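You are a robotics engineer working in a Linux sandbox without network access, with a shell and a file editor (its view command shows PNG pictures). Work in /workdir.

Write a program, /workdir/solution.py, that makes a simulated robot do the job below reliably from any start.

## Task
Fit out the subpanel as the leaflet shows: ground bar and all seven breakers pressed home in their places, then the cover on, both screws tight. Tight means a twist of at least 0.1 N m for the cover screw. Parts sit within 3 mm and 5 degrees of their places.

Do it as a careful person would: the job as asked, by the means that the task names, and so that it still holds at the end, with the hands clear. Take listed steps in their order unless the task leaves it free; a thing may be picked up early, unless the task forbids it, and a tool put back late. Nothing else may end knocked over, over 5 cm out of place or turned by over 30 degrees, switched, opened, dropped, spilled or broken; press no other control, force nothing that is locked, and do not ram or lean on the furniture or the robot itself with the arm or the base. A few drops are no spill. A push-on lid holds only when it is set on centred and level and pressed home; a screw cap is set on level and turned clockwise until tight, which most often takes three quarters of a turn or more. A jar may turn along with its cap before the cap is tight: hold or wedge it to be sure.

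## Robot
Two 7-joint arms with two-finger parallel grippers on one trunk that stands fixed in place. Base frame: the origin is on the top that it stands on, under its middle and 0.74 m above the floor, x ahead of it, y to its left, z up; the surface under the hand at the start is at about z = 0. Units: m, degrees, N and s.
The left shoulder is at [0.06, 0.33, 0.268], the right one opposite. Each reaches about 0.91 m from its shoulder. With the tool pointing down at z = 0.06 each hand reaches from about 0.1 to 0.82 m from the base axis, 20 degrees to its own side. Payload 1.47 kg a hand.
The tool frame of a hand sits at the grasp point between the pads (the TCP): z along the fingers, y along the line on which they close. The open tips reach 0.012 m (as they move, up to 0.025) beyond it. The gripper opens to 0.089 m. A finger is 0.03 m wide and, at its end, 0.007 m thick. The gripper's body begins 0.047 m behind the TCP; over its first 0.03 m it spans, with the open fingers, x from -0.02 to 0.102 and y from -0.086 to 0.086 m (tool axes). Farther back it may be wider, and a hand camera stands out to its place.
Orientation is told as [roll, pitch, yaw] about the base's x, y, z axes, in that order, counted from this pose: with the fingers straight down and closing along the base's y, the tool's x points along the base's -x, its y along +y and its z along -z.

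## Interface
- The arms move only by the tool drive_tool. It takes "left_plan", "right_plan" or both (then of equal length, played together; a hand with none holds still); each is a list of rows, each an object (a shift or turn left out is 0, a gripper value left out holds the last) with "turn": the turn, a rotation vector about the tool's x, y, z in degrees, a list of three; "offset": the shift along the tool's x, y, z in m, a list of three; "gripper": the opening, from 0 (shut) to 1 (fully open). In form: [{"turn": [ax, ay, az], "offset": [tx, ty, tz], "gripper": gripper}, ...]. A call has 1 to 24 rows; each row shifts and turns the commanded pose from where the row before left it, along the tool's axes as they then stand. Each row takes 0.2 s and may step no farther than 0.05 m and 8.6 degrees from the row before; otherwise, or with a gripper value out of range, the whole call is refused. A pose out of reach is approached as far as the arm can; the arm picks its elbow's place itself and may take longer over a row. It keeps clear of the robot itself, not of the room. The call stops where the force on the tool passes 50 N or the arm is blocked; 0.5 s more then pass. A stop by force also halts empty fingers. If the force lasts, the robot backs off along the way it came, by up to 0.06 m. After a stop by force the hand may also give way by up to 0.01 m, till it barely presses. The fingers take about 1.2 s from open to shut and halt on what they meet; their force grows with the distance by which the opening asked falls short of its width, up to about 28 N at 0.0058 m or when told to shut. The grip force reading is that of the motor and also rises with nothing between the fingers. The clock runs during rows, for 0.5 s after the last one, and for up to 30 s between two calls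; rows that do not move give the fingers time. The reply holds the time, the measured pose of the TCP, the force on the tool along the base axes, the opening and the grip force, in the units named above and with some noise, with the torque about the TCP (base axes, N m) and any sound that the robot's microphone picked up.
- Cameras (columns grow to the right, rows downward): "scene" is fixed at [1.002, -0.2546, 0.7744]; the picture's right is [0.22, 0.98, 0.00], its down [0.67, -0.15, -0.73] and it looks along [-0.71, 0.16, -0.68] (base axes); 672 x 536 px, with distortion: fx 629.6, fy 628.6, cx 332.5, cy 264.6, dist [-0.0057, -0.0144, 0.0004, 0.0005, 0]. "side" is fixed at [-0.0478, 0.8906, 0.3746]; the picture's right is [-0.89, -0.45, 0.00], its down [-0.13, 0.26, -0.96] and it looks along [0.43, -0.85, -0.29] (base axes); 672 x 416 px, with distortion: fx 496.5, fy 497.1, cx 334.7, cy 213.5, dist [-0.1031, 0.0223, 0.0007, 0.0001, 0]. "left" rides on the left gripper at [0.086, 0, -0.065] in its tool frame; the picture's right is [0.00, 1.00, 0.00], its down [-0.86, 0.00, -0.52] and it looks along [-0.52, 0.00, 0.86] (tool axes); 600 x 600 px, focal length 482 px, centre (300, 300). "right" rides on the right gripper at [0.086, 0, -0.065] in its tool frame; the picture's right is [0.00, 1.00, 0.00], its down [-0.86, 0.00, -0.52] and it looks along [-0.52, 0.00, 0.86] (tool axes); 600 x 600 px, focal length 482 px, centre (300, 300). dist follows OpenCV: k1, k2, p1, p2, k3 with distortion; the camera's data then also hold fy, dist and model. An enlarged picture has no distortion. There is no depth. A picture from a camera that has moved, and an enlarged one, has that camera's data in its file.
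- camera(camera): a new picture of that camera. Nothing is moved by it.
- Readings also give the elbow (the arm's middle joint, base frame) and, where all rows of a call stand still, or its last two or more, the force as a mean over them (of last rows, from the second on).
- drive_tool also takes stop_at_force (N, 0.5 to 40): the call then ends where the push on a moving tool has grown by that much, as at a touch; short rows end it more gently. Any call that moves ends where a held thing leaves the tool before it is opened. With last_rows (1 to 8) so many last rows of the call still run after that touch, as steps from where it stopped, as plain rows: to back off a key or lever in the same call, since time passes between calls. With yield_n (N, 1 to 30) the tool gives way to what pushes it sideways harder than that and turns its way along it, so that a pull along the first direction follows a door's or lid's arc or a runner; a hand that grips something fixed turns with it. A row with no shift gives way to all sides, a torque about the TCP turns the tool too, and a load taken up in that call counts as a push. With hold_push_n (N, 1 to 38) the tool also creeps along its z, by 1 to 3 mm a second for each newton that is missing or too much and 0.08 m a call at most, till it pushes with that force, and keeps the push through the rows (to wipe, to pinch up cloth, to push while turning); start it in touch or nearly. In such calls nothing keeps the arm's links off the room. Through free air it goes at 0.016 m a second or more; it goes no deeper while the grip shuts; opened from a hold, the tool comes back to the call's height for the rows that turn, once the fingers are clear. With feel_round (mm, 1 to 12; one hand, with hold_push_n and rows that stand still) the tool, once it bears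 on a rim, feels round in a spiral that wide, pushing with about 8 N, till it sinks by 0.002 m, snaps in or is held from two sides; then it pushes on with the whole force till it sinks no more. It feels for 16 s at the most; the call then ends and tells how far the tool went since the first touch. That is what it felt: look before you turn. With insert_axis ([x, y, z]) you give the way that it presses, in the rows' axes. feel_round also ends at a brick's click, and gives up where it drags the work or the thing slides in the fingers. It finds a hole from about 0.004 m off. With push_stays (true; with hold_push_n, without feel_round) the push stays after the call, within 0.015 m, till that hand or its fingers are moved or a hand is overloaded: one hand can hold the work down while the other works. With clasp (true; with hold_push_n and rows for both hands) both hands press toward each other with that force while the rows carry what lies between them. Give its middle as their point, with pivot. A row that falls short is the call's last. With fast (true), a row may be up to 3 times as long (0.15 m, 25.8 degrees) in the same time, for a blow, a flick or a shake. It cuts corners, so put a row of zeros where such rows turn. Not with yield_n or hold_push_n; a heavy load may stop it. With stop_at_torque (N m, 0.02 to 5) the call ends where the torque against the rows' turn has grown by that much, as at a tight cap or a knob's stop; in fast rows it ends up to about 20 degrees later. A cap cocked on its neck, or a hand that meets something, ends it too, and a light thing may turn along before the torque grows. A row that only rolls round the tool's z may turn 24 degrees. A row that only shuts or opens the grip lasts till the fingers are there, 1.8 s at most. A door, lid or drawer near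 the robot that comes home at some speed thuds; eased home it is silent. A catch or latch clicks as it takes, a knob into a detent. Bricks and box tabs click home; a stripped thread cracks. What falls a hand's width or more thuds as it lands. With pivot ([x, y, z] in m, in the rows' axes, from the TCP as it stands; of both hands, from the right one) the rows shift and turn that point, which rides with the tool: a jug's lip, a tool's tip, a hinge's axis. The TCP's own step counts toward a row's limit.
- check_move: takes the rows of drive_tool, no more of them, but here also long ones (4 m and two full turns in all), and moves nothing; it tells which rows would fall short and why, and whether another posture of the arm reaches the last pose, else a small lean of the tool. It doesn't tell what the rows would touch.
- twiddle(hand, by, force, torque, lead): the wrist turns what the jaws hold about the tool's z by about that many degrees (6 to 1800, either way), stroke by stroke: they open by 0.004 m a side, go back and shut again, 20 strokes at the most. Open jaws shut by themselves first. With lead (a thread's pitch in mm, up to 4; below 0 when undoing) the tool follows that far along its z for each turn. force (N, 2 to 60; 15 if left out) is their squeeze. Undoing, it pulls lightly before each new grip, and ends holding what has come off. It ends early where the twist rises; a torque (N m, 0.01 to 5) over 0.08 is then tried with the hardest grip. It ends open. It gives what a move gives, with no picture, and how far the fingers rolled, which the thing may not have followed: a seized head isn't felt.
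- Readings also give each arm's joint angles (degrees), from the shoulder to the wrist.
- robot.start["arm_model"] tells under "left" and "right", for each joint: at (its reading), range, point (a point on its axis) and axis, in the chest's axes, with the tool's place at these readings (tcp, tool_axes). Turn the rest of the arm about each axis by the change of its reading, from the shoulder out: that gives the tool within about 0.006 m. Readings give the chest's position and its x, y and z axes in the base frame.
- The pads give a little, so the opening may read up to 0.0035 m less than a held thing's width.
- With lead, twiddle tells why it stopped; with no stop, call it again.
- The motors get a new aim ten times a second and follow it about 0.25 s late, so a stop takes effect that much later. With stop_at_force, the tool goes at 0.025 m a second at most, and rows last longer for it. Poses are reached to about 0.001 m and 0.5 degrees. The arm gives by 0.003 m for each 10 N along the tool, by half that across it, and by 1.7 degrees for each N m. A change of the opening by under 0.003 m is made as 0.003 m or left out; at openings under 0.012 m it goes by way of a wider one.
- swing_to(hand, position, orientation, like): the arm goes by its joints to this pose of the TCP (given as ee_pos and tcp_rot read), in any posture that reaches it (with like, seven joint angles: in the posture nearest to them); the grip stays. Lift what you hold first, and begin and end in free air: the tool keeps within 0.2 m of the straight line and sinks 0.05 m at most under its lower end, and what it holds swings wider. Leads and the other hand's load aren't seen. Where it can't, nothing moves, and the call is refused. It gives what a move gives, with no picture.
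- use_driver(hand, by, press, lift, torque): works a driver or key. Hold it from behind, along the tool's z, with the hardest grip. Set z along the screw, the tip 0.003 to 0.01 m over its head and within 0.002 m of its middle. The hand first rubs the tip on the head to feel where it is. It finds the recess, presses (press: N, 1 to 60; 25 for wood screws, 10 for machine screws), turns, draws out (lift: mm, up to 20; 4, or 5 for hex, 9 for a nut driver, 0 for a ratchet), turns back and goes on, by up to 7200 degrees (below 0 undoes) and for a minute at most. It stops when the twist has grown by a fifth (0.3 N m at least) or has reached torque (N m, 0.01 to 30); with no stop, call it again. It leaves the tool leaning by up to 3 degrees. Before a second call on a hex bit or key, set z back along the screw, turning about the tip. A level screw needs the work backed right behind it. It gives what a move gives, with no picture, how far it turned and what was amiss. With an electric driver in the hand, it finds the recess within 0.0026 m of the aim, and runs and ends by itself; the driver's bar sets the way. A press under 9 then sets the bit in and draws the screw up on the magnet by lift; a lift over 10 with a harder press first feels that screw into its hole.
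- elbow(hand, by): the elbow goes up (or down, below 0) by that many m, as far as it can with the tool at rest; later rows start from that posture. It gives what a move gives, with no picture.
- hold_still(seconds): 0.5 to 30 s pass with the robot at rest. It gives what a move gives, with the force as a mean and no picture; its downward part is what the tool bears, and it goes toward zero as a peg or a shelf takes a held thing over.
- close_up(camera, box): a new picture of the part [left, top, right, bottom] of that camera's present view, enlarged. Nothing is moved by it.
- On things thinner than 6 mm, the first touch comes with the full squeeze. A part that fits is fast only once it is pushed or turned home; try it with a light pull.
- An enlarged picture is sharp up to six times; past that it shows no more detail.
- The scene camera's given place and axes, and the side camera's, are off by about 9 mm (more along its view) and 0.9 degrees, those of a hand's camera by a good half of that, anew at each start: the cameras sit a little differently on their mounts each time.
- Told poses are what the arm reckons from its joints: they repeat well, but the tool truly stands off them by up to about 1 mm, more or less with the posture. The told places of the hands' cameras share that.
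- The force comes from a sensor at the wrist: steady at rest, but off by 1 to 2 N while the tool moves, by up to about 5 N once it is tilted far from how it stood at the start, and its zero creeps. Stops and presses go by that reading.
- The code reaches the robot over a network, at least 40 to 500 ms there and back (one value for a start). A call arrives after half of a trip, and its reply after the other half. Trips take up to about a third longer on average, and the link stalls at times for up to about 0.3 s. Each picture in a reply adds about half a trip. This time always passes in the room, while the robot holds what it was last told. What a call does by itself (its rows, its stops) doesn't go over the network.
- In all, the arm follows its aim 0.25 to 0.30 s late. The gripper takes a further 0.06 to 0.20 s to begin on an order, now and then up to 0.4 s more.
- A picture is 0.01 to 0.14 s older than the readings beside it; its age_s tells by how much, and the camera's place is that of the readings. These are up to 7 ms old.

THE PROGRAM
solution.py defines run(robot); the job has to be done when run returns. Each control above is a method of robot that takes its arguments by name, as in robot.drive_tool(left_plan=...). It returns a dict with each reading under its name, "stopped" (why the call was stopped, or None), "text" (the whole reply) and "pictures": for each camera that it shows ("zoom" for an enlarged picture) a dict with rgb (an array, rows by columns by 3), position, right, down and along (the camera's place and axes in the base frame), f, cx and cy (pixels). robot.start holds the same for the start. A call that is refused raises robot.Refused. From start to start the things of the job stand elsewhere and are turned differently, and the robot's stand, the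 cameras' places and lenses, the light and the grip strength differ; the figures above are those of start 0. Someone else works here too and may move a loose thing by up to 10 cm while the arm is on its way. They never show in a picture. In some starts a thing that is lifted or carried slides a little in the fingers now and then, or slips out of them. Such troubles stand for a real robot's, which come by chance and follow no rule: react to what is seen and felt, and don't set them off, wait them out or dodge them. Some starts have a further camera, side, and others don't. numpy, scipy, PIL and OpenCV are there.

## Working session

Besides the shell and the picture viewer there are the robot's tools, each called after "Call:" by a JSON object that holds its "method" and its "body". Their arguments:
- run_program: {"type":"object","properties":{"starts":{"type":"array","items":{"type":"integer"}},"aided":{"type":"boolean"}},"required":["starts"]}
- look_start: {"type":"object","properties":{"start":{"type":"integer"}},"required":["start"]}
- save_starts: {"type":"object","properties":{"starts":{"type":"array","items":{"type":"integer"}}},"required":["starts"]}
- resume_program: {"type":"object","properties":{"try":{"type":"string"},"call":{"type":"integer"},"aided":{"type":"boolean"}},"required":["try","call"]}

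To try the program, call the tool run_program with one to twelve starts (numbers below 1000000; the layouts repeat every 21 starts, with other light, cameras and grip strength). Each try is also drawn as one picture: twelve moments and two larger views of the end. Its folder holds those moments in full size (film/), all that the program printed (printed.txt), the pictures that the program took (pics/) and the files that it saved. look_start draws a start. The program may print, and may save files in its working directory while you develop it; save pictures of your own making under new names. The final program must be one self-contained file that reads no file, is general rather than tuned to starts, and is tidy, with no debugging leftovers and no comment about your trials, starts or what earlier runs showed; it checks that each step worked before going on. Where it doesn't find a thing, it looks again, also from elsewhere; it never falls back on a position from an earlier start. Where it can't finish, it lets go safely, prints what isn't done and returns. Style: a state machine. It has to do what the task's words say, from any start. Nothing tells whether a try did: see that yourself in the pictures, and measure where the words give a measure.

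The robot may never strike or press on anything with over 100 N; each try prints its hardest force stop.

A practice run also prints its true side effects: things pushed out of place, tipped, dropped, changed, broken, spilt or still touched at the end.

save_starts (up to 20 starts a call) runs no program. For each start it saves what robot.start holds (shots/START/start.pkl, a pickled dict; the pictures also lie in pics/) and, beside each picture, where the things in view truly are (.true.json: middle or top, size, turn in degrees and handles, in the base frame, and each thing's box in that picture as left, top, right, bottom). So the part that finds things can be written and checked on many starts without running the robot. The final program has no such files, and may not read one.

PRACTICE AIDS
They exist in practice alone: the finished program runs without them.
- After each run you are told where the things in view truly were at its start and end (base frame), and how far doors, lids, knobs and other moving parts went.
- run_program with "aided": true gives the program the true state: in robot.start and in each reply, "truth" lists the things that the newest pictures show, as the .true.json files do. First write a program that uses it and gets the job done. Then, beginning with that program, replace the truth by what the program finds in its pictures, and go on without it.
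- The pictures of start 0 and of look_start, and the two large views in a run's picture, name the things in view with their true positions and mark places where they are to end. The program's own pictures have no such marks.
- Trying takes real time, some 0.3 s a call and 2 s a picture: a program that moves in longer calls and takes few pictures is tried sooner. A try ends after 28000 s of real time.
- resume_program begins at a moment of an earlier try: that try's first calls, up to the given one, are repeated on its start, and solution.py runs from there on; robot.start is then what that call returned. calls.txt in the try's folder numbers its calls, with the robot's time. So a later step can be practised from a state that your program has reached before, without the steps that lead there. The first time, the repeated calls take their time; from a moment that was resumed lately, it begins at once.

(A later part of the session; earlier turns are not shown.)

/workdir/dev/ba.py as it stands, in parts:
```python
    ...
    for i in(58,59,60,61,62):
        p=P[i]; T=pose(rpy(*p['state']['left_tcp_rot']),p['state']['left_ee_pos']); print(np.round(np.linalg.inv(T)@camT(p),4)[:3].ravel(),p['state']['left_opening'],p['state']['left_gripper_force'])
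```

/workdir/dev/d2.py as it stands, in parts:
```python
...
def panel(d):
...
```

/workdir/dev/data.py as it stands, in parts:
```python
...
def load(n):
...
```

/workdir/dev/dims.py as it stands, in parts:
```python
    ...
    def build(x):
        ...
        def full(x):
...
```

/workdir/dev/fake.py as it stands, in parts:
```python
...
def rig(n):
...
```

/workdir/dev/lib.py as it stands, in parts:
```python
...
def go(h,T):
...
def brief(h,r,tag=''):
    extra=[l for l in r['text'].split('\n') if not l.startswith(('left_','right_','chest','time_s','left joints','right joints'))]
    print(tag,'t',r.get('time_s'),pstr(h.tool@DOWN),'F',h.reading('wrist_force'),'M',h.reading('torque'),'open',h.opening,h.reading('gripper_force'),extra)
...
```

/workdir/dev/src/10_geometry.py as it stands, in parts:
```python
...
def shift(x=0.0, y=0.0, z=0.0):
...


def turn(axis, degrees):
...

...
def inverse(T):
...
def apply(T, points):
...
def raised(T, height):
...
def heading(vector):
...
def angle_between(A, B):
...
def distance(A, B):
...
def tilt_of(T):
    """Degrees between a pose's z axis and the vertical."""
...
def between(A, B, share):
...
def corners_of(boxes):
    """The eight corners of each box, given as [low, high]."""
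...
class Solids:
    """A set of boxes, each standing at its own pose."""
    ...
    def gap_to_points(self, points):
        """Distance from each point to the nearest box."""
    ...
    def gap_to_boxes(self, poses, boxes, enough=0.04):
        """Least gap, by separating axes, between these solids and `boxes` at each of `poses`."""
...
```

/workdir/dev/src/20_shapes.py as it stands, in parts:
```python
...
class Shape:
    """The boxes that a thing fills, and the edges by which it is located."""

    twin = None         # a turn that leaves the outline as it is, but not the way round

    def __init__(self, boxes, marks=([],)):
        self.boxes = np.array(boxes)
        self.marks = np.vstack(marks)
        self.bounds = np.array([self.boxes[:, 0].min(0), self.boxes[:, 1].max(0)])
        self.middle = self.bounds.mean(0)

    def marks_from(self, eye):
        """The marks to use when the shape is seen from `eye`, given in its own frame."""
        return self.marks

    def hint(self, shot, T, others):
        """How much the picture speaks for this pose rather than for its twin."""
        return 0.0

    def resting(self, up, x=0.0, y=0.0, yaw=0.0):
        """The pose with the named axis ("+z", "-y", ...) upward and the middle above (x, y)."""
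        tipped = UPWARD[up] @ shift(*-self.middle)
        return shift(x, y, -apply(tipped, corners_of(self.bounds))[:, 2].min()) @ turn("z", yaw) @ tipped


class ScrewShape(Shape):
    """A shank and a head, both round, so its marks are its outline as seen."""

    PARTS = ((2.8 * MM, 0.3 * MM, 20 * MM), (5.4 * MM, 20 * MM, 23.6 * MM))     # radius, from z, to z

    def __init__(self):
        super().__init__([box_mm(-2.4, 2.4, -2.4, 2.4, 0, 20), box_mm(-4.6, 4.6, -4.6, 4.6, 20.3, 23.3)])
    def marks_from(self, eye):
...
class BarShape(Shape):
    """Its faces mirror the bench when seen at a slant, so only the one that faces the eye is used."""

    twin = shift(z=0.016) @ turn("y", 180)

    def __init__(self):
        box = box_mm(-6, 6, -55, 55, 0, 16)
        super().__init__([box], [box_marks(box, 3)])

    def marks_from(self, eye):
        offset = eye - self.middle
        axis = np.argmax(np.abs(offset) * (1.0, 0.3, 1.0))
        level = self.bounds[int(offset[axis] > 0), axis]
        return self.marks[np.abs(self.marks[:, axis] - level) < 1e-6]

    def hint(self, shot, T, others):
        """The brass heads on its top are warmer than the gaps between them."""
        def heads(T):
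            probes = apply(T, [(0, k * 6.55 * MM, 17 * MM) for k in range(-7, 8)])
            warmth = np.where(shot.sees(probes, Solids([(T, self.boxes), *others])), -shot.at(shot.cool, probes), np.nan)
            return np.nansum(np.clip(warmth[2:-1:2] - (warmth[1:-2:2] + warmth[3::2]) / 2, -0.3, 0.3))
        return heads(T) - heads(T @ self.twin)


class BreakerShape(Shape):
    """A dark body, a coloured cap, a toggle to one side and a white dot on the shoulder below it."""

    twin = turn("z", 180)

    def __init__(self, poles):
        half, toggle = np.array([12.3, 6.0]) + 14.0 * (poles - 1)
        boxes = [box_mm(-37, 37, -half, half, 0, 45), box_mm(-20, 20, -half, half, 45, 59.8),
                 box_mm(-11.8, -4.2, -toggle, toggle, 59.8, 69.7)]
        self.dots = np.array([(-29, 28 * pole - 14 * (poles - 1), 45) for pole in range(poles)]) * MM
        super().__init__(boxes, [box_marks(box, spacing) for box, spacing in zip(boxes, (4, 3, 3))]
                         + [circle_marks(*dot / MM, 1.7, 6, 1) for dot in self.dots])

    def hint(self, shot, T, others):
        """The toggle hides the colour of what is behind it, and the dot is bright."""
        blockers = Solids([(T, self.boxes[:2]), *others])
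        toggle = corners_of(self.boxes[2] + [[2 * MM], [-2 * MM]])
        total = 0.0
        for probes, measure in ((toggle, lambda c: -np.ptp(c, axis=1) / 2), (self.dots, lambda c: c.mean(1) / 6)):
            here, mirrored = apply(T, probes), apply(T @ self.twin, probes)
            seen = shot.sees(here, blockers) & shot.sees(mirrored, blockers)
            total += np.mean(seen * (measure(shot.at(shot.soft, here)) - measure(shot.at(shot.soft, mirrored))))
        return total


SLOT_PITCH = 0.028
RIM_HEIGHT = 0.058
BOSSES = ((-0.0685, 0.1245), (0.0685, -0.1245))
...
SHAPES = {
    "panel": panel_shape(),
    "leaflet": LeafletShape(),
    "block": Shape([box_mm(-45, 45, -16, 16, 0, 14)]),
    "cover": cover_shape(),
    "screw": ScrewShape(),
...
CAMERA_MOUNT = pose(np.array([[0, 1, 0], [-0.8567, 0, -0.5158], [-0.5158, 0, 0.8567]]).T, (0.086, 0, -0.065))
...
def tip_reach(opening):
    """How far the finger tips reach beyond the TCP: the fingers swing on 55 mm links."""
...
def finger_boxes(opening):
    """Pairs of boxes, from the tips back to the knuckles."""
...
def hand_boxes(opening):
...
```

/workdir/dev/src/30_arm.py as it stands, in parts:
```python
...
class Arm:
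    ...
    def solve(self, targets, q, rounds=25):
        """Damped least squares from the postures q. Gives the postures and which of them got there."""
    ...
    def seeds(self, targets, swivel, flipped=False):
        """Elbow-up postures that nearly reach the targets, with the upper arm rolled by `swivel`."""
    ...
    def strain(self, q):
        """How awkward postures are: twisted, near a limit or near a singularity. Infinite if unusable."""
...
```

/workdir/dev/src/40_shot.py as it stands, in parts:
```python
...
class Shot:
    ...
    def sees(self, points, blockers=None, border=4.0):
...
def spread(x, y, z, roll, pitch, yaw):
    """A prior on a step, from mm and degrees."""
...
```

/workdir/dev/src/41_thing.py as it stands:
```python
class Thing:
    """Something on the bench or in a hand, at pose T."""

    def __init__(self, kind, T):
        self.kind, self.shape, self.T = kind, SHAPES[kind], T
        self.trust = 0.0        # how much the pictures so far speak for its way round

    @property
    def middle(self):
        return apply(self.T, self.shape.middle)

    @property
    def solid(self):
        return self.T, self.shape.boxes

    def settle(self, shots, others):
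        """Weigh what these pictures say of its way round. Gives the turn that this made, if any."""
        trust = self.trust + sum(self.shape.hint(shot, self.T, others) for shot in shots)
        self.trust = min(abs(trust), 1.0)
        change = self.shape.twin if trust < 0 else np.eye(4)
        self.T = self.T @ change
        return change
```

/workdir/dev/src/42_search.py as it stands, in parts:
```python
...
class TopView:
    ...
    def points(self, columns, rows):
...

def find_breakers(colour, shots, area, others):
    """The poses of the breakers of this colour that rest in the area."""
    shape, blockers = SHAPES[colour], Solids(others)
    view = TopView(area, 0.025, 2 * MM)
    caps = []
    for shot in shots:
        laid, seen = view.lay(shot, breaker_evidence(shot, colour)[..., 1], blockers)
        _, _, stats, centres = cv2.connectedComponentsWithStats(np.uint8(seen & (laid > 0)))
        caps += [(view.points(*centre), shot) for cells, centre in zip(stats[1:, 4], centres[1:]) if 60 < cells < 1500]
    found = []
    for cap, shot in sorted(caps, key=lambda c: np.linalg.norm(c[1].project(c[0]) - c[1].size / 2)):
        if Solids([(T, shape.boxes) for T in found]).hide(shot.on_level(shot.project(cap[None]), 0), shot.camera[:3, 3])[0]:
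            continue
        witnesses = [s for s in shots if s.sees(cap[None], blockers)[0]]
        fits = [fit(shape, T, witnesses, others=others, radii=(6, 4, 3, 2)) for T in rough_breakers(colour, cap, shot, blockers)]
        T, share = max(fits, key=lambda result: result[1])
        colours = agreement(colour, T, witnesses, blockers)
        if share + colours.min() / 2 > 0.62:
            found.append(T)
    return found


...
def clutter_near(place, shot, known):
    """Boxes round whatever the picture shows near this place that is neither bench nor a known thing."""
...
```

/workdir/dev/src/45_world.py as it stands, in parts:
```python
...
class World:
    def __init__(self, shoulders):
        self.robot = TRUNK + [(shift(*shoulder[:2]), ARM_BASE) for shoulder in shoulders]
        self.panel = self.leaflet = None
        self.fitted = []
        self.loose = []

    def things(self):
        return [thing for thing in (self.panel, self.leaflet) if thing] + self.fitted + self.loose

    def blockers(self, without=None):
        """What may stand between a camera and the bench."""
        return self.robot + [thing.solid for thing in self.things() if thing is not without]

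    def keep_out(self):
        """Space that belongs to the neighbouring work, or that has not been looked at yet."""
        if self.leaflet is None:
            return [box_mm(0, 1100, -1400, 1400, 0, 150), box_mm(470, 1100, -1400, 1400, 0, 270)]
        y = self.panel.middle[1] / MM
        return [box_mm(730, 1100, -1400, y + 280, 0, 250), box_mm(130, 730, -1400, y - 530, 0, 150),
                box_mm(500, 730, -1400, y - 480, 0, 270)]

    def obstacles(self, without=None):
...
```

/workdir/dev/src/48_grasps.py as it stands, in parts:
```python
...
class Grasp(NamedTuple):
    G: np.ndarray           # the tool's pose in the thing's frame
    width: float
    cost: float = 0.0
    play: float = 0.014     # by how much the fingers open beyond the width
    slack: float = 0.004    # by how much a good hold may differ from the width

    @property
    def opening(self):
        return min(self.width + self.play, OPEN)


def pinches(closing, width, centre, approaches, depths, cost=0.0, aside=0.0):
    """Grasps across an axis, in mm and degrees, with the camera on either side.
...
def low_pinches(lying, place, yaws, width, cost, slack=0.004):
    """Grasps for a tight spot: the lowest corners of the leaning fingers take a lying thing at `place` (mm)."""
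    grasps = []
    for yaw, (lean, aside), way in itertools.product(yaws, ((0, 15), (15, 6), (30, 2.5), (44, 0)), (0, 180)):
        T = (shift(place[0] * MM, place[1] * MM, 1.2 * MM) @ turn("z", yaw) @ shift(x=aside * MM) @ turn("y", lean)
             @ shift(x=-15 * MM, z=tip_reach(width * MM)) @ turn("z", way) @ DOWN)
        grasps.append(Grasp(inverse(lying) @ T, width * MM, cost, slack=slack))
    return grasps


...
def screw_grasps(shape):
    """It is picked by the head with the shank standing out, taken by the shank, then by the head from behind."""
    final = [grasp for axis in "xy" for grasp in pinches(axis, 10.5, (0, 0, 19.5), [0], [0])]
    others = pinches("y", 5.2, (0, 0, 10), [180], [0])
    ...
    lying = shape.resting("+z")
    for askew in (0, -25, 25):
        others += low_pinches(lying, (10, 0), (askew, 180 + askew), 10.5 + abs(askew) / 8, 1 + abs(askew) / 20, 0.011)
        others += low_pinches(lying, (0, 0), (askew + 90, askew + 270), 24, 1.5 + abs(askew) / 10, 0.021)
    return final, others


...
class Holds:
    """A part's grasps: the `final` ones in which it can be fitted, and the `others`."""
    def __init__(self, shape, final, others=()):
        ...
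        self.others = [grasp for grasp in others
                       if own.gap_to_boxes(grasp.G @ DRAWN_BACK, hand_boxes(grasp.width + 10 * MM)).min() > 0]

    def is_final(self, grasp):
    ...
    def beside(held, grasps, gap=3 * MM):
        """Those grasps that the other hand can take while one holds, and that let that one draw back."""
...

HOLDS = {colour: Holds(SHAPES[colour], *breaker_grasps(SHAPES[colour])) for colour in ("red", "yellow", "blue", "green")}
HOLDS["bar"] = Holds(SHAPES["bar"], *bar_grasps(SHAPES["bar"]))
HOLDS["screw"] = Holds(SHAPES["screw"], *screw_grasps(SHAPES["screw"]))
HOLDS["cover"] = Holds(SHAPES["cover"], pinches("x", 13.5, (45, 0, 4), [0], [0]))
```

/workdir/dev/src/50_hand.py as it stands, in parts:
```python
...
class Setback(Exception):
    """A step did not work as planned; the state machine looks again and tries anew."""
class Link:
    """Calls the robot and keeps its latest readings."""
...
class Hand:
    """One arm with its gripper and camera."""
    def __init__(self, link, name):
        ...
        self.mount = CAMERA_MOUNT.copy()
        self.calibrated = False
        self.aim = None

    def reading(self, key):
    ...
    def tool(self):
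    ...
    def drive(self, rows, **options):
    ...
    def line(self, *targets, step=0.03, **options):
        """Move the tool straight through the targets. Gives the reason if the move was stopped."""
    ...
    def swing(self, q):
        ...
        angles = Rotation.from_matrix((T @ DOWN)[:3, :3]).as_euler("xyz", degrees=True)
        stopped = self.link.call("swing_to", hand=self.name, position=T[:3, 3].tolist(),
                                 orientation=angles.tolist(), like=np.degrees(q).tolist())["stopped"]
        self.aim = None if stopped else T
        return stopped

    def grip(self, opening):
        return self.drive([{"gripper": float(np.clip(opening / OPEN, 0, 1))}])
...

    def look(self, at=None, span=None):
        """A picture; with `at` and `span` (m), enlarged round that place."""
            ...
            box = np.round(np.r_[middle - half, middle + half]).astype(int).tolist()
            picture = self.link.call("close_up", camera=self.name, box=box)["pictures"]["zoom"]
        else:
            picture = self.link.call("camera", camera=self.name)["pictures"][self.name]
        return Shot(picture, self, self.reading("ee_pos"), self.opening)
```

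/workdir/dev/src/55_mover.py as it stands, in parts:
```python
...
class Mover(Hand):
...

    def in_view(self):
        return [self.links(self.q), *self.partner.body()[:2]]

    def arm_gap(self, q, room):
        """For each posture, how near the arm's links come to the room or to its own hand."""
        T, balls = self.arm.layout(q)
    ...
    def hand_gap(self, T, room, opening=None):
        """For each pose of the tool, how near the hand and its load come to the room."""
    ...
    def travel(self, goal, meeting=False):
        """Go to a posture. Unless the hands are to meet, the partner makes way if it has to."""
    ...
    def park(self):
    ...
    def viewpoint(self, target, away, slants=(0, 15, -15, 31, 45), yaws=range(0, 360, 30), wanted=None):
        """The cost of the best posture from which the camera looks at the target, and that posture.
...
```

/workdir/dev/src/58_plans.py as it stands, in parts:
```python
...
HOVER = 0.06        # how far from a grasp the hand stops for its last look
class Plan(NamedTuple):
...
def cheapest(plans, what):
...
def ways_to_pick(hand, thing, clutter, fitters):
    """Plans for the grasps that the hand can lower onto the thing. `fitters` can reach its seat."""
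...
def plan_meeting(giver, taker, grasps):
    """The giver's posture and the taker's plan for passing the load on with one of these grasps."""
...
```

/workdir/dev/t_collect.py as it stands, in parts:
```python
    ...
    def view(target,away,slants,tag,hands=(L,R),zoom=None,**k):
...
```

```bash
cd /workdir/dev; cat > g3.py <<'E'
from fake import *
for n,k,xy in((3,'screw',(.02,.08)),(13,'screw',(.24,.07)),(11,'cover',(.28,-.37)),(12,'cover',(.27,-.35))):
    S,X,W,L,R,hands,close=rig(n); th=min((t for t in W.loose if t.kind==k),key=lambda t:np.linalg.norm(t.middle[:2]-xy)); W.loose=[t for t in W.loose if t is th or t.kind=='block']
    print(n,k,th.middle*1000,heading(th.T[:3,2] if k=='screw' else th.T[:3,0]),'panel',W.panel.middle*1000)
    res=[]
    for g in HOLDS[k].final+HOLDS[k].others:
        T=th.T@g.G
        if tilt_of(T@DOWN)>47: continue
        gaps=[Solids([o]).gap_to_boxes(np.array([T,raised(T,.03),raised(T,.06)]),hand_boxes(g.opening-.006)).min(0) for o in W.obstacles(without=th)]
        gaps=np.array(gaps); res.append((gaps.min(),np.unravel_index(gaps.argmin(),gaps.shape),g,T))
    res.sort(key=lambda r:-r[0])
    for gap,w,g,T in res[:4]:
        print(' gap',round(gap*1000,1),[int(a) for a in w],'w',g.width,'lean',round(tilt_of(T@DOWN)),'z',T[:3,2])
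        for h in hands:
            o=[]
            for sw in(0,.7,-.7,1.4,-1.4):
                q,ok=h.arm.solve(T[None],h.arm.seeds(T[None],sw)); o.append(f"{int(ok[0])} s{h.arm.strain(q)[0]:.1f} g{h.arm_gap(q,Solids(W.obstacles()))[0]*1000:.0f} J4={np.degrees(q[0,3]):.0f}")
            print('    ',h.name,o)
E
python g3.py
```

```text
3 screw [21.4  78.6   4.25] -69.99999999999999 panel [345. -60.  29.]
 gap -2.7 [1, 1] w 0.024 lean 44 z [-0.49 -0.49 -0.72]
     left ['1 sinf g-21 J4=179', '1 sinf g-20 J4=178', '1 sinf g-23 J4=180', '1 sinf g-8 J4=176', '1 sinf g-11 J4=176']
     right ['1 s0.5 g1 J4=107', '1 s0.3 g1 J4=108', '1 sinf g-25 J4=104', '1 s0.4 g1 J4=107', '1 sinf g-57 J4=102']
 gap -2.7 [1, 0] w 0.024 lean 44 z [-0.49 -0.49 -0.72]
     left ['1 sinf g-21 J4=179', '1 sinf g-20 J4=178', '1 sinf g-23 J4=180', '1 sinf g-8 J4=176', '1 sinf g-10 J4=176']
     right ['1 s0.0 g1 J4=107', '1 s0.1 g1 J4=108', '1 s0.3 g-25 J4=104', '1 s0.3 g1 J4=107', '1 s0.6 g-57 J4=102']
 gap -2.7 [1, 1] w 0.013625 lean 15 z [-0.02 -0.26 -0.97]
     left ['0 sinf g-27 J4=181', '1 sinf g1 J4=174', '1 sinf g-7 J4=174', '1 sinf g-1 J4=175', '1 sinf g-26 J4=154']
     right ['1 s0.0 g-11 J4=130', '1 s0.1 g6 J4=129', '1 s0.1 g-33 J4=129', '1 s0.3 g20 J4=128', '1 s0.3 g-57 J4=128']
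 gap -3.3 [1, 1] w 0.013625 lean 30 z [-0.04 -0.5  -0.87]
     left ['1 sinf g-2 J4=168', '1 s3.6 g-2 J4=170', '1 sinf g-2 J4=168', '1 s3.4 g-2 J4=171', '1 s3.8 g-2 J4=169']
     right ['1 s0.0 g-2 J4=113', '1 s0.2 g-2 J4=113', '1 s0.2 g-54 J4=112', '1 s0.4 g-2 J4=111', '1 s0.4 g-56 J4=110']
13 screw [241.98  69.69   4.25] -100.0 panel [345.  40.  29.]
 gap -3.2 [5, 6] w 0.024 lean 0 z [ 0. -0. -1.]
     left ['1 s0.3 g54 J4=160', '1 s0.4 g53 J4=160', '1 s0.4 g56 J4=160', '1 s0.7 g55 J4=159', '1 s0.8 g62 J4=159']
     right ['1 s0.1 g105 J4=135', '1 s0.2 g99 J4=135', '1 s0.3 g104 J4=135', '1 s0.3 g96 J4=133', '1 s0.5 g64 J4=133']
 gap -3.2 [5, 7] w 0.024 lean 0 z [ 0. -0. -1.]
     left ['1 s0.1 g54 J4=160', '1 s0.3 g53 J4=160', '1 s0.3 g56 J4=160', '1 s0.6 g55 J4=159', '1 s0.6 g62 J4=159']
     right ['1 s0.1 g105 J4=135', '1 s0.2 g99 J4=135', '1 s0.2 g104 J4=135', '1 s0.4 g96 J4=133', '1 s0.3 g64 J4=133']
 gap -3.2 [5, 7] w 0.024 lean 0 z [ 0. -0. -1.]
     left ['1 s0.1 g54 J4=160', '1 s0.3 g53 J4=160', '1 s0.3 g56 J4=160', '1 s0.6 g55 J4=159', '1 s0.6 g62 J4=159']
     right ['1 s0.1 g105 J4=135', '1 s0.2 g99 J4=135', '1 s0.2 g104 J4=135', '1 s0.4 g96 J4=133', '1 s0.3 g64 J4=133']
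 gap -3.2 [5, 6] w 0.024 lean 0 z [ 0. -0. -1.]
     left ['1 s0.3 g54 J4=160', '1 s0.4 g53 J4=160', '1 s0.4 g56 J4=160', '1 s0.7 g55 J4=159', '1 s0.8 g62 J4=159']
     right ['1 s0.1 g105 J4=135', '1 s0.2 g99 J4=135', '1 s0.3 g104 J4=135', '1 s0.3 g96 J4=133', '1 s0.5 g64 J4=133']
11 cover [ 283.  -366.    10.5] -94.00000000000001 panel [345. -60.  29.]
 gap 40.0 [0, 0] w 0.0135 lean 0 z [ 0.  0. -1.]
     left ['0 sinf g31 J4=10', '0 sinf g30 J4=31', '0 sinf g37 J4=30', '0 sinf g12 J4=30', '0 sinf g48 J4=30']
     right ['1 sinf g-20 J4=176', '1 s1.8 g-2 J4=175', '1 s1.8 g-18 J4=175', '1 s1.7 g17 J4=171', '1 s1.7 g2 J4=171']
 gap 38.3 [4, 13] w 0.0135 lean 0 z [ 0.  0. -1.]
     left ['0 sinf g31 J4=10', '0 sinf g30 J4=31', '0 sinf g37 J4=30', '0 sinf g12 J4=30', '0 sinf g48 J4=30']
     right ['1 sinf g-20 J4=176', '1 s1.9 g-2 J4=175', '1 sinf g-18 J4=175', '1 s1.8 g17 J4=171', '1 s1.9 g2 J4=171']
12 cover [ 268.  -355.    10.5] -91.99999999999999 panel [345. -60.  29.]
 gap 40.0 [0, 0] w 0.0135 lean 0 z [ 0.  0. -1.]
     left ['0 sinf g26 J4=16', '0 sinf g4 J4=-3', '0 sinf g-6 J4=-3', '0 sinf g1 J4=33', '0 sinf g41 J4=33']
     right ['1 sinf g-36 J4=179', '1 sinf g-17 J4=177', '1 sinf g-34 J4=177', '1 s2.1 g1 J4=174', '1 s2.1 g-7 J4=174']
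 gap 23.2 [4, 13] w 0.0135 lean 0 z [ 0.  0. -1.]
     left ['0 sinf g26 J4=16', '0 sinf g4 J4=-3', '0 sinf g-6 J4=-3', '0 sinf g1 J4=33', '0 sinf g41 J4=33']
     right ['1 sinf g-36 J4=179', '1 sinf g-17 J4=177', '1 sinf g-34 J4=177', '1 s2.3 g1 J4=174', '1 s2.3 g-7 J4=174']
```

```bash
cd /workdir/dev; python - <<'E'
def sub(f,a,b):
    s=open(f).read(); assert a in s,(f,a); open(f,'w').write(s.replace(a,b))
f='src/48_grasps.py'
sub(f,'((0, 15), (15, 6), (30, 2.5), (44, 0))','((0, 5), (15, 6), (30, 2.5), (44, 0))')
sub(f,'''    for askew in (0, -25, 25):
        others += low_pinches(lying, (10, 0), (askew, 180 + askew), 10.5 + abs(askew) / 8, 1 + abs(askew) / 20, 0.011)
        others += low_pinches(lying, (0, 0), (askew + 90, askew + 270), 24, 1.5 + abs(askew) / 10, 0.021)
''','''    others += low_pinches(lying, (10, 0), (0, 180), 10.5, 1.0) + low_pinches(lying, (-3, 0), (0, 180), 5.2, 1.5)
    others += low_pinches(lying, (0, 0), (90, 270), 24, 1.5)
    others += low_pinches(lying, (4, 0), (-25, 25, 155, 205), 18, 3.0, 0.015)
''')
sub(f,'hand_boxes(grasp.width + 10 * MM)','hand_boxes(grasp.width + 2 * MM)')
sub(f,'''HOLDS["cover"] = Holds(SHAPES["cover"], pinches("x", 13.5, (45, 0, 4), [0], [0]))''','''HOLDS["cover"] = Holds(SHAPES["cover"], [grasp for lean in (0, -15, 15, -30, 30) for grasp in pinches(
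    "x", 13.5, (45, 0, 4 + 15 * np.sin(np.radians(abs(lean)))), [lean], [0], abs(lean) / 15)])''')
E
python -c "
from fake import *
S,X=load(0); print(X['start']['arm_model']['left']['range'])"; (python g2.py 0 2 3 5 7 9 > /tmp/a.txt &  python g2.py 11 12 13 16 17 > /tmp/b.txt; wait); cat /tmp/a.txt /tmp/b.txt | sed 's/ ba.* co/ co/'
```

```text
[[-175.0, 175.0], [-116.0, 118.0], [-175.0, 175.0], [-3.0, 181.0], [-175.0, 175.0], [-95.0, 178.0], [-175.0, 175.0]]
 0 co:0.2r14 sc:10.0l24(0.26,0.11 q2=-7) sc:10.9l24(0.48,0.04 q2=18) 33.6
 2 co:0.2l14 sc:2.2l10 sc:9.9l24(0.14,0.44 q2=-12) 27.3
 3 co:1.6r14 sc:2.2r10 sc:11.7r18(0.02,0.08 q2=24) 35.8
 5 co:0.7l14 sc:2.1l10 sc:10.0l24(0.28,0.28 q2=-20) 23.5
 7 co:0.3l14 sc:2.3l10 sc:9.8l10(0.12,0.02 q2=27) 33.7
 9 co:0.3l14 sc:9.9l24(0.14,0.21 q2=-10) sc:12.6l5(0.45,0.45 q2=31) 25.0
11 co:2.2r14 sc:2.3r10 sc:3.0l10 35.8
12 co:2.4r14 sc:2.8r10 sc:3.7r5 38.0
13 co:0.3l14 sc:10.2r10(0.10,0.04 q2=17) sc:13.9r24(0.24,0.07 q2=7) 31.8
16 co:0.2l14 sc:9.0l24(0.41,0.33 q2=-7) sc:10.5r5(0.14,0.24 q2=25) 33.4
17 co:0.2l14 sc:2.7l10 sc:12.4l24(0.24,0.61 q2=-40) 25.2
```

```bash
cd /workdir; tail -45 dev/t_bar_cover.py; grep -v '^$' runs/008_start3/printed.txt | cut -c1-260 | tail -22; tail -32 dev/t_screw_hand.py
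```

```text
    # grasp across H from above, near an end
    opts=[]
    for e in(1,-1):
        for f in(1,-1):
            G=pose(np.array([np.cross((0,0,f),(-1,0,0)),(0,0,f),(-1,0,0)]).T,(-.006+.0015+tip_reach(.016),e*(.055+.0155-.02),.008))
            for a in range(4):
                top=apply(RB,(0,0,.0225)); top[2]=.025; yaw=heading(RB[:3,0])+90*a
                U=shift(*top)@turn('z',yaw)@shift(0,e*((.037 if a%2 else .0375)+.026-.055),0)
                U=U@shift(x=-.006)@turn('y',-22)@shift(x=.006)
                q1,q2=best_q(L,raised(B@G,.06)),best_q(L,raised(U@G,.05))
                if q1 is None or q2 is None: continue
                obst=Solids([(P,[box_mm(-82,82,-135,135,0,58)]),(RB,blue.boxes),(shift(.467,.086,0),[box_mm(-42,42,-42,42,0,55)]),(shift(.333,.343,0),[box_mm(-45,45,-45,45,0,25)]),(np.eye(4),[box_mm(0,700,-500,500,-50,0),box_mm(-10,130,260,400,0,300),box_mm(540,700,-270,150,0,260)])])
                gap=obst.gap_to_boxes((U@G)[None],hand_boxes(.028)).min()
                opts.append((np.abs(q1-q2).sum()*.1+L.arm.strain(np.array([q1,q2])).sum()+100*max(0,.003-gap)*10,gap,G,U))
    c,gap,G,U=min(opts,key=lambda o:o[0]); print('opt',c,gap,pstr(U))
    go(L,raised(B@G,.06)); L.grip(.032); L.line(B@G); brief(L,L.grip(0),'grip'); L.line(raised(B@G,.08)); brief(L,L.rest(),'lifted'); L.look()
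    L.line(raised(B@G,.15)); go(L,raised(U@G,.10)); L.line(raised(U@G,.02)); L.look()
    print(L.line(raised(U@G,-.001),step=.002,stop_at_force=2)); brief(L,link.readings,'down')
    brief(L,L.grip(.028),'open'); L.look()
    back=-L.tool[:3,2]*(1,1,0); L.line(shift(*(.03*back))@L.tool,shift(*(.03*back))@raised(L.tool,.08)); L.look()
    U=shift(*apply(U,(-.006,0,0)))@turn('z',heading(U[:3,1])-90)@shift(x=.006)
    Gs=[shift(z=.003+tip_reach(.012))@turn('z',a)@DOWN for a in(90,-90)]
    i=first_go(L,[raised(U@G,.07) for G in Gs]); s=L.look(); U=best_fit(bar,[U],[s]); 
    L.grip(.028); L.line(U@Gs[i]); brief(L,L.grip(0),'grip'); L.line(raised(L.tool,.1))
    seat=P@shift(-.062,0,.030); G=Gs[i]
    seats=[seat,seat@turn('z',180)]; seat=seats[first_go(L,[raised(S@G,.05) for S in seats])]
    s=L.look(); Bh,sh=fit(bar,s.tool@inverse(G),[s],spread(2,2,1,1,1,1)); G2=inverse(Bh)@s.tool; print('inhand',pstr(G2@inverse(G)),sh)
    L.line(raised(seat@G2,.012),step=.01); print('err',pstr(inverse(raised(seat@G2,.012))@L.tool)); L.look()
    for k in range(8):
        r=L.drive([{'offset':[0,0,.002]}]+[{}]*2); brief(L,r,f'h={(inverse(seat)@L.tool@inverse(G2))[2,3]*1000:.1f}')
        if r['stopped'] or abs(L.reading('wrist_force')[2])>6: break
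    r=L.drive([{}]*10,hold_push_n=35); brief(L,r,f'push h={(inverse(seat)@L.tool@inverse(G2))[2,3]*1000:.1f}')
    L.line(raised(L.tool,.001)); brief(L,L.grip(.02),'open'); L.line(raised(L.tool,.08)); s=L.look(); Bh,sh=fit(bar,seat,[s],spread(3,3,3,1,1,3),others=[(P,SHAPES['panel'].boxes)]); print('seated',pstr(inverse(seat)@Bh),sh)
    go(L,shift(.3,.5,.3)@turn('z',180)@DOWN)
    cover=SHAPES['cover']; go(R,view_pose((.304,-.36,0),.38,180)); s=R.look()
    C=best_fit(cover,[cover.resting('+z',.304,-.36,173+90*a) for a in range(4)],[s])
    Gs=[shift(.045,0,.004+tip_reach(.013))@turn('z',a)@DOWN for a in(90,-90)]; seat=PR@shift(z=.058)
    G=min(Gs,key=lambda G:sum(9 if q is None else R.arm.strain(q[None])[0] for q in(best_q(R,C@G),best_q(R,seat@G))))
    go(R,raised(C@G,.07)); R.grip(.03); s=R.look(); C=best_fit(cover,[C],[s]); R.line(C@G); brief(R,R.grip(0),'grip'); R.line(raised(C@G,.1),step=.015); brief(R,R.rest(),'lifted')
    s=R.look(); Ch,sh=fit(cover,s.tool@inverse(G),[s],spread(3,3,3,4,4,2)); print('inhand',pstr(inverse(Ch)@s.tool@inverse(G)),sh)
    go(R,raised(seat@G,.05)); s=R.look(); Ch,sh=fit(cover,s.tool@inverse(G),[s],spread(3,3,3,4,4,2)); G2=inverse(Ch)@s.tool; print('inhand',pstr(G2@inverse(G)),sh)
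    R.line(raised(seat@G2,.01)); R.look(); print(R.line(raised(seat@G2,-.002),step=.002,stop_at_force=8)); brief(R,R.rest(),f'down {pstr(inverse(seat)@R.tool@inverse(G2))}')
    R.grip(.03); R.line(raised(R.tool,.08)); go(R,view_pose((.345,-.06,0),.42,180)); s=R.look(); Ch,sh=fit(cover,seat,[s]); print('cover',pstr(inverse(seat)@Ch),sh)
    go(R,shift(.3,-.45,.3)@turn('z',180)@DOWN)
    pickle.dump(dict(P=P,PR=PR,L=L.mount,R=R.mount,start=robot.start),open('/workdir/dev/state3.pkl','wb'))
err [ 0.    0.04 -0.16] rpy[-0.22  0.19 -0.  ]
h=10.1 t 81.5 [282.3 -59.7  66.5] rpy[ 0.2  0.  90.1] F [-0.1  0.   0. ] M [ 0.01 -0.02  0.  ] open 0.0 21.9 ['stops so far: 2']
h=8.2 t 82.7 [282.3 -60.   64.6] rpy[ 0.2  0.  90.1] F [0.1 0.1 0.3] M [-0.02  0.02  0.01] open 0.0 22.8 ['stops so far: 2']
h=6.6 t 83.9 [282.4 -60.2  63. ] rpy[ 0.2  0.  90.1] F [0.  0.2 0.1] M [-0.03  0.    0.  ] open 0.0 22.2 ['stops so far: 2']
h=4.4 t 85.1 [282.3 -60.1  60.8] rpy[ 0.2  0.  90.1] F [0.1 0.  0.1] M [0.   0.02 0.  ] open 0.0 22.6 ['stops so far: 2']
h=2.4 t 86.4 [282.4 -59.8  58.8] rpy[ 0.2  0.  90.1] F [0.2 0.1 0.3] M [-0.01  0.04  0.  ] open 0.0 22.5 ['stops so far: 2']
h=0.2 t 87.6 [282.3 -60.   56.6] rpy[ 0.2  0.  90.1] F [0.  0.  0.3] M [ 0.    0.   -0.01] open 0.0 22.5 ['stops so far: 2']
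h=-1.6 t 88.8 [282.6 -60.   54.8] rpy[ 0.2  0.  90.1] F [-0.1 -0.1  0.4] M [ 0.01 -0.01  0.  ] open 0.0 23.4 ['stops so far: 2']
h=-3.1 t 90.8 [282.2 -60.   53.3] rpy[ 0.1  0.  90.1] F [ 1.  -1.1  2.4] M [ 0.03 -0.01 -0.02] open 0.0 22.2 ['stops so far: 2']
push h=-3.2 t 93.5 [282.  -59.9  53.2] rpy[-0.1 -0.1 90.1] F [-8.2 14.5 35.4] M [ 0.16  0.18 -0.01] open 0.0 22.6 ['stops so far: 2']
open t 96.7 [287.8 -58.1  54.5] rpy[-0.3  0.1 90.5] F [10.9 -1.3 -0.1] M [ 0.    0.   -0.02] open 0.0184 0.1 ['stops so far: 2']
seated [-0.98 -3.67 12.16] rpy[-1.08 -0.04 -0.18] 0.7
swing_to was refused: it found no way there; nothing moved
fit [ 303.65 -359.08   -0.  ] rpy[  0.    -0.   -96.65] 0.86
fit [ 303.72 -359.79   -0.  ] rpy[ -0.     0.   -96.64] 0.79
grip t 108.2 [ 298.1 -403.8   29.3] rpy[  0.    0.  173.2] F [-0.3  0.8  0.3] M [-0.21 -0.19  0.05] open 0.0139 27.6 ['stops so far: 2']
lifted t 111.4 [ 298.4 -404.2  129.1] rpy[  0.2   0.  173.2] F [ 0.   0.2 -3.7] M [-0.19  0.03 -0.02] open 0.0139 27.6 ['stops so far: 2']
inhand [-0.37  0.26  0.58] rpy[-0.75 -0.06 -0.46] 0.6818181818181818
inhand [-0.1   0.27  1.87] rpy[-0.14  1.27 -0.04] 0.6666666666666666
None
down [ 0.46  0.08 -0.65] rpy[ 0.1  -0.38 -0.18] t 119.4 [390.7 -59.9  87.3] rpy[ -0.9   0.  -90.2] F [0.  0.4 0.4] M [ 0.09 -0.24  0.03] open 0.0139 27.9 ['stops so far: 2']
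cover [0.6  1.82 0.01] rpy[ 0.    0.   -0.28] 0.6581818181818182
    go(R,raised(C@G,.05)); R.line(C@G); R.grip(0); R.line(raised(C@G,.006),raised(seat@G,.006),raised(seat@G,-.0005),step=.003); R.grip(.03); R.line(raised(seat@G,.08))
    go(R,view_pose((.345,-.06,0),.42,180)); s=R.look(); C,sh=fit(cover,seat,[s]); print('cover',pstr(inverse(seat)@C),sh)
    go(R,shift(.3,-.45,.3)@turn('z',180)@DOWN)
    go(L,view_pose((.39,.209,0),.2,180)); L.grip(.03); s=L.look((.39,.209,0),.06)
    S=best_fit(screw,[screw.resting('',.39,.209,a) for a in range(0,360,30)],[s])
    head=apply(S,(0,0,.022)); d=S[:3,2]*(1,1,0); d/=np.linalg.norm(d)
    at=head*(1,1,0)+d*.0105+(0,0,.001+tip_reach(.011))
    Ts=[frame(at,(0,0,-1),f*np.cross(d,(0,0,1))) for f in(1,-1)]
    T=Ts[first_go(L,[raised(T,.05) for T in Ts])]; L.line(T); brief(L,L.grip(0),'grip'); L.line(raised(T,.12)); G1=inverse(S)@T
    s=L.look(apply(L.tool@inverse(G1),screw.middle),.05); Sh,sh=fit(screw,s.tool@inverse(G1),[s],spread(2,2,2,5,5,5)); print('inhand',pstr(G1@inverse(s.tool)@Sh),sh)
    # handover 1
    H=shift(.33,.03,.25)@turn('z',90-heading(d))@pose(S[:3,:3])
    go(L,H@G1)
    opts=[]
    for a in range(0,360,90):
        G2=shift(z=.010-tip_reach(.006))@turn('z',a); q=best_q(R,H@G2)
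        gap=Solids([(H@G1,hand_boxes(.011))]).gap_to_boxes((H@G2)[None],hand_boxes(.02)).min()
        print(a,gap,None if q is None else (R.arm.strain(q[None]),np.degrees(q)))
        if q is not None and gap>.003: opts.append((R.arm.strain(q[None])[0],a,G2))
    G2=min(opts)[2]; R.grip(.02); go(R,H@G2@shift(z=-.08)); R.look()
    for back in(.05,.03,.02,.01,.005,0):
        print(back,R.line(H@G2@shift(z=-back)),pstr(inverse(H@G2)@R.tool),R.reading('wrist_force'))
    R.look(); L.look(); brief(R,R.grip(0),'vice'); brief(L,L.grip(.03),'open'); print(L.line(L.tool@shift(z=-.08))); R.look(apply(H,screw.middle),.05)
    G3=shift(z=.0195+tip_reach(.011))@turn('z',heading(G2[:3,0])+90)@turn('x',180); c=[G3,G3@turn('z',180)]
    G3=c[first_go(L,[H@g@shift(z=-.08) for g in c])]; L.grip(.022); L.look(apply(H,screw.middle),.05)
    for back in(.03,.02,.01,.005,0):
        print(back,L.line(H@G3@shift(z=-back)),pstr(inverse(H@G3)@L.tool),L.reading('wrist_force'))
    L.look(apply(H,screw.middle),.05); brief(L,L.grip(0),'take'); brief(R,R.grip(.02),'open'); print(R.line(R.tool@shift(z=-.08)))
    s=L.look(apply(H,screw.middle),.05); Sh,sh=fit(screw,s.tool@inverse(G3),[s],spread(2,2,2,3,3,3)); print('inhand',pstr(G3@inverse(s.tool)@Sh),sh)
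    go(R,shift(.3,-.45,.3)@turn('z',180)@DOWN)
    boss=apply(P,(*BOSSES[0],.058)); go(L,shift(*boss)@shift(z=.03+.0195+tip_reach(.011))@turn('z',180)@DOWN)
    L.look(boss+(0,0,.02),.08); L.look(apply(L.tool@inverse(G3),screw.middle),.05)
```

```bash
cd /workdir/dev; python - <<'E'
def sub(f,a,b):
    s=open(f).read(); assert a in s,(f,a); open(f,'w').write(s.replace(a,b))
# hand
f='src/50_hand.py'
sub(f,'''        self.aim = None if stopped else T
        return stopped
''','''        self.aim = None if stopped else T
        if stopped:
            raise Setback(f"the {self.name} arm was stopped on its way: {stopped}")
''')
sub(f,'''    def look(self, at=None, span=None):''','''    def in_view(self):
        """Parts of the robot, other than the fingers, that may show in a picture."""
        return []

    def look(self, at=None, span=None):''')
sub(f,'''self.reading("ee_pos"), self.opening)''','''self.reading("ee_pos"), self.opening, self.in_view())''')
sub(f,'''        self.calibrated = False
''','')
# shapes: the panel grows
f='src/20_shapes.py'
sub(f,'''    def resting(self, up, x=0.0, y=0.0, yaw=0.0):
        """The pose with the named''','''    def joined(self, other, T):
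        """This shape with another one fitted to it at pose T."""
        corners = apply(T, corners_of(other.boxes))
        marks = other.marks_from(np.array((0.0, 0.1, 1.0)))
        marks = np.hstack([apply(T, marks[:, :3]), marks[:, 3:6] @ T[:3, :3].T, marks[:, 6:] @ T[:3, :3].T])
        return Shape(np.vstack([self.boxes, np.stack([corners.min(1), corners.max(1)], 1)]), [self.marks, marks])

    def resting(self, up, x=0.0, y=0.0, yaw=0.0):
        """The pose with the named''')
f='src/45_world.py'
sub(f,'''        self.fitted = []
''','')
sub(f,' + self.fitted + self.loose',' + self.loose')
sub(f,'''    def blockers(self, without=None):''','''    def work_area(self):
        y = self.panel.T[1, 3]
        return np.array([(-0.04, y - 0.5), (0.71, y + 0.55)])

    def blockers(self, without=None):''')
sub(f,'y = self.panel.middle[1] / MM','y = self.panel.T[1, 3] / MM')
E
cat > src/56_worker.py <<'E'
# ------------------------------------------------------------------------------------------------
# Handling things
# ------------------------------------------------------------------------------------------------

SLIDES = [np.eye(4), shift(x=6 * MM), shift(x=-6 * MM), shift(z=6 * MM), turn("y", 10), turn("y", -10)]


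class Worker(Mover):
    """A hand that closes in on things, holds them and lets them go."""

    def __init__(self, link, name):
        super().__init__(link, name)
        self.way_out = []       # the poses through which it leaves close quarters

    @property
    def held(self):
        """The pose of the load."""
        return self.tool @ inverse(self.grasp.G)

    def look_at(self, thing):
        """A picture of the thing, enlarged if the thing is small."""
        return self.look(thing.middle, 0.09) if thing.kind == "screw" else self.look()

    def move(self, *targets):
        stopped = self.line(*targets)
        if stopped:
            raise Setback(f"the {self.name} hand was stopped: {stopped}")

    def feel(self, target, force=4.0, step=4 * MM):
        """Go gently towards the target until something is touched. Gives the way that is left."""
        self.line(target, step=step, stop_at_force=force)
        return distance(self.tool, target)

    def close_in(self, start, target):
        """Go from the start of a straight approach to its end, and remember the way out."""
        self.move(start)
        self.way_out = [target, start]
        if self.feel(target) > 2 * MM:
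            self.way_out = [start]
            raise Setback(f"something is in the way of the {self.name} hand")

    def back_out(self):
        way, self.way_out = self.way_out, []
        if way:
            self.move(way[-1])

    def close_on(self, thing, grasp):
        self.grip(0)
        if abs(self.opening - grasp.width) > grasp.slack:
            self.grip(grasp.opening)
            raise Setback(f"the {self.name} hand has missed the {thing.name}")
        self.load, self.grasp, self.holding_at = thing, grasp, self.opening

    def still_holds(self):
        return self.opening > max(self.holding_at - 4 * MM, 2 * MM)

    def let_go(self):
        """Open and draw back. Gives the thing that was held."""
        thing, grasp = self.load, self.grasp
        thing.T = self.held
        self.load = self.grasp = None
        self.grip(grasp.opening)
        self.back_out()
        return thing

    def locate_load(self, shot, others=()):
        """Find in a picture how the load sits between the fingers. Gives the share of edges found."""
        thing = self.load
        if not self.still_holds():
            raise Setback(f"the {thing.name} has left the {self.name} hand")
        pads = self.tool @ shift(z=tip_reach(self.opening) - 5 * MM)
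        skew = 2.0 if thing.kind == "screw" else 0.6
        sigma = spread(3, 0.6, 3, skew, 5, skew)
        best, share = self.held, 0.0
        for slide in SLIDES:
            T, found = fit(thing.shape, pads @ slide @ inverse(pads) @ self.held, [shot], sigma, pads, others=others)
            if found > share + 0.05:
                best, share = T, found
            if share > 0.7:
                break
        thing.T = best if share > 0.35 else self.held
        thing.settle([shot], others)
        self.grasp = self.grasp._replace(G=inverse(thing.T) @ self.tool)
        return share

    def look_at_load(self):
        self.load.T = self.held
        return self.locate_load(self.look_at(self.load))

    def press(self, force=35.0):
        """Push along the tool. Tells whether something was heard to snap home."""
        text = self.drive([{}] * 10, hold_push_n=force)["text"]
        return "snap" in text or "click" in text


E
cat > src/59_survey.py <<'E'
# ------------------------------------------------------------------------------------------------
# Looking round
# ------------------------------------------------------------------------------------------------

def go_and_see(hands, target, away, **options):
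    """Bring the camera that gets there best to a view of the target. Gives its hand, or None."""
    views = [(*hand.viewpoint(np.asarray(target, float), away, **options), hand) for hand in hands]
    cost, posture, hand = min(views, key=lambda view: view[0])
    if not np.isfinite(cost):
        return None
    hand.travel(posture)
    return hand


class Survey:
    """Pictures of the work area, each taken where most is still unseen, beginning near `first`."""

    def __init__(self, world, hands, first=None):
        self.world, self.hands, self.shots = world, hands, []
        low, high = world.work_area()
        grid = np.mgrid[low[0]:high[0]:0.03, low[1]:high[1]:0.03].reshape(2, -1).T
        self.points = np.c_[grid, np.full(len(grid), 4 * MM)]
        self.near = np.abs(grid[:, None] - grid).max(-1) < 0.2
        self.need = np.ones(len(grid))
        if first is not None:
            self.need += 20 * (np.linalg.norm(grid - first[:2], axis=1) < 0.13)

    def extend(self):
        """Take the next picture. False once there is no more to see."""
        blockers = Solids(self.world.blockers())
        above = self.points + np.arange(0, 0.27, 0.03)[:, None, None] * (0, 0, 1)
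        self.need[blockers.gap_to_points(above).min(0) < 8 * MM] = 0
        while True:
            gain = self.near @ self.need
            if gain.max() < 6:
                return False
            group = self.near[gain.argmax()] & (self.need > 0)
            target = np.average(self.points[group], axis=0, weights=self.need[group])
            self.need[group] *= 0.4
            hand = go_and_see(self.hands, target, 0.45, wanted=self.points[group])
            if hand:
                self.shots.append(hand.look())
                self.need[self.shots[-1].sees(self.points, blockers, 25)] = 0
                return True


CALIBRATION_VIEWS = (((0, 0, 0), 0.40, 180, 0), ((0, -0.07, 0), 0.36, 200, -10), ((-0.015, 0.06, 0), 0.34, 180, 25),
                     ((0, 0, 0), 0.36, 90, -5), ((0, 0, 0), 0.34, -100, 35))       # target, distance, yaw, slant


def views_of_panel(hand):
    """Pictures of the panel from different sides, slants and distances."""
    panel, shots = hand.world.panel.T, []
    ahead = heading(panel[:3, 3] - hand.arm.shoulder)
    for target, away, yaw, slant in CALIBRATION_VIEWS:
        if go_and_see([hand], apply(panel, target), away, slants=slant + np.array([0, 12, -12, 24]),
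                      yaws=ahead + yaw + np.array([0, 15, -15])):
            shots.append(hand.look())
    return shots


E
python - <<'E'
def sub(f,a,b):
    s=open(f).read(); assert a in s,(f,a); open(f,'w').write(s.replace(a,b))
sub('src/56_worker.py','''        self.way_out = []       # the poses through which it leaves close quarters
''','''        self.way_out = None     # the pose to which it draws back from close quarters
        self.holding_at = 0.0
''')
sub('src/56_worker.py','''        self.way_out = [target, start]
        if self.feel(target) > 2 * MM:
            self.way_out = [start]
''','''        self.way_out = start
        if self.feel(target) > 2 * MM:
''')
sub('src/56_worker.py','''        way, self.way_out = self.way_out, []
        if way:
            self.move(way[-1])
''','''        way_out, self.way_out = self.way_out, None
        if way_out is not None:
            self.move(way_out)
''')
sub('src/41_thing.py','''    @property
    def middle(self):''','''    @property
    def name(self):
        return NAMES.get(self.kind, self.kind)

    @property
    def middle(self):''')
sub('src/41_thing.py','''class Thing:''','''BREAKERS = ("red", "yellow", "blue", "green")
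NAMES = {"bar": "ground bar", **{colour: f"{colour} breaker" for colour in BREAKERS}}


class Thing:''')
sub('src/41_thing.py','''        """Weigh what these pictures say of its way round. Gives the turn that this made, if any."""''','''        """Weigh what these pictures say of its way round."""''')
sub('src/41_thing.py','''        change = self.shape.twin if trust < 0 else np.eye(4)
        self.T = self.T @ change
        return change
''','''        if trust < 0:
            self.T = self.T @ self.shape.twin
''')
sub('src/48_grasps.py','for colour in ("red", "yellow", "blue", "green")}','for colour in BREAKERS}')
E
cat > src/60_job.py <<'E'
# ------------------------------------------------------------------------------------------------
# The job, as a state machine
# ------------------------------------------------------------------------------------------------

class Step(NamedTuple):
    kind: str
    place: str
    seat: np.ndarray        # in the panel's frame
    clear: float = 0.018    # the height above the seat at which the part touches nothing yet
    yaws: tuple = (0,)      # the turns in which it fits


def slot(number):
    return shift(0, 0.098 - (number - 1) * SLOT_PITCH, 0.012)


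STEPS = [Step("bar", "on its holder", shift(-0.062, 0, 0.030), 0.02, (0, 180)),
         Step("red", "in slots 1 and 2", slot(1.5)),
         *(Step(colour, f"in slot {number}", slot(number))
           for number, colour in enumerate(("yellow", "yellow", "blue", "green", "yellow", "blue"), 3)),
         Step("cover", "on the box", shift(z=RIM_HEIGHT), 0.03),
         *(Step("screw", f"in the {corner} corner", shift(x, y, 0.04), 0.026, tuple(range(0, 360, 45)))
           for corner, (x, y) in zip(("near", "far"), BOSSES))]

LEAST_SHARE = {"cover": 0.5, "screw": 0.7, "bar": 0.65}       # of a thing's edges that a close view has to show
STANDING = spread(1.5, 1.5, 1, 0.15, 0.15, 0.3)
APPROACH = 0.085


class Job:
    """Each state is a method that does one step, checks it and gives the next state.

    find_panel -> survey -> calibrate -> choose
    choose -> (search) -> inspect -> pick -> regrip ... -> carry -> seat_... -> check -> choose
    choose -> tighten -> ... -> finish

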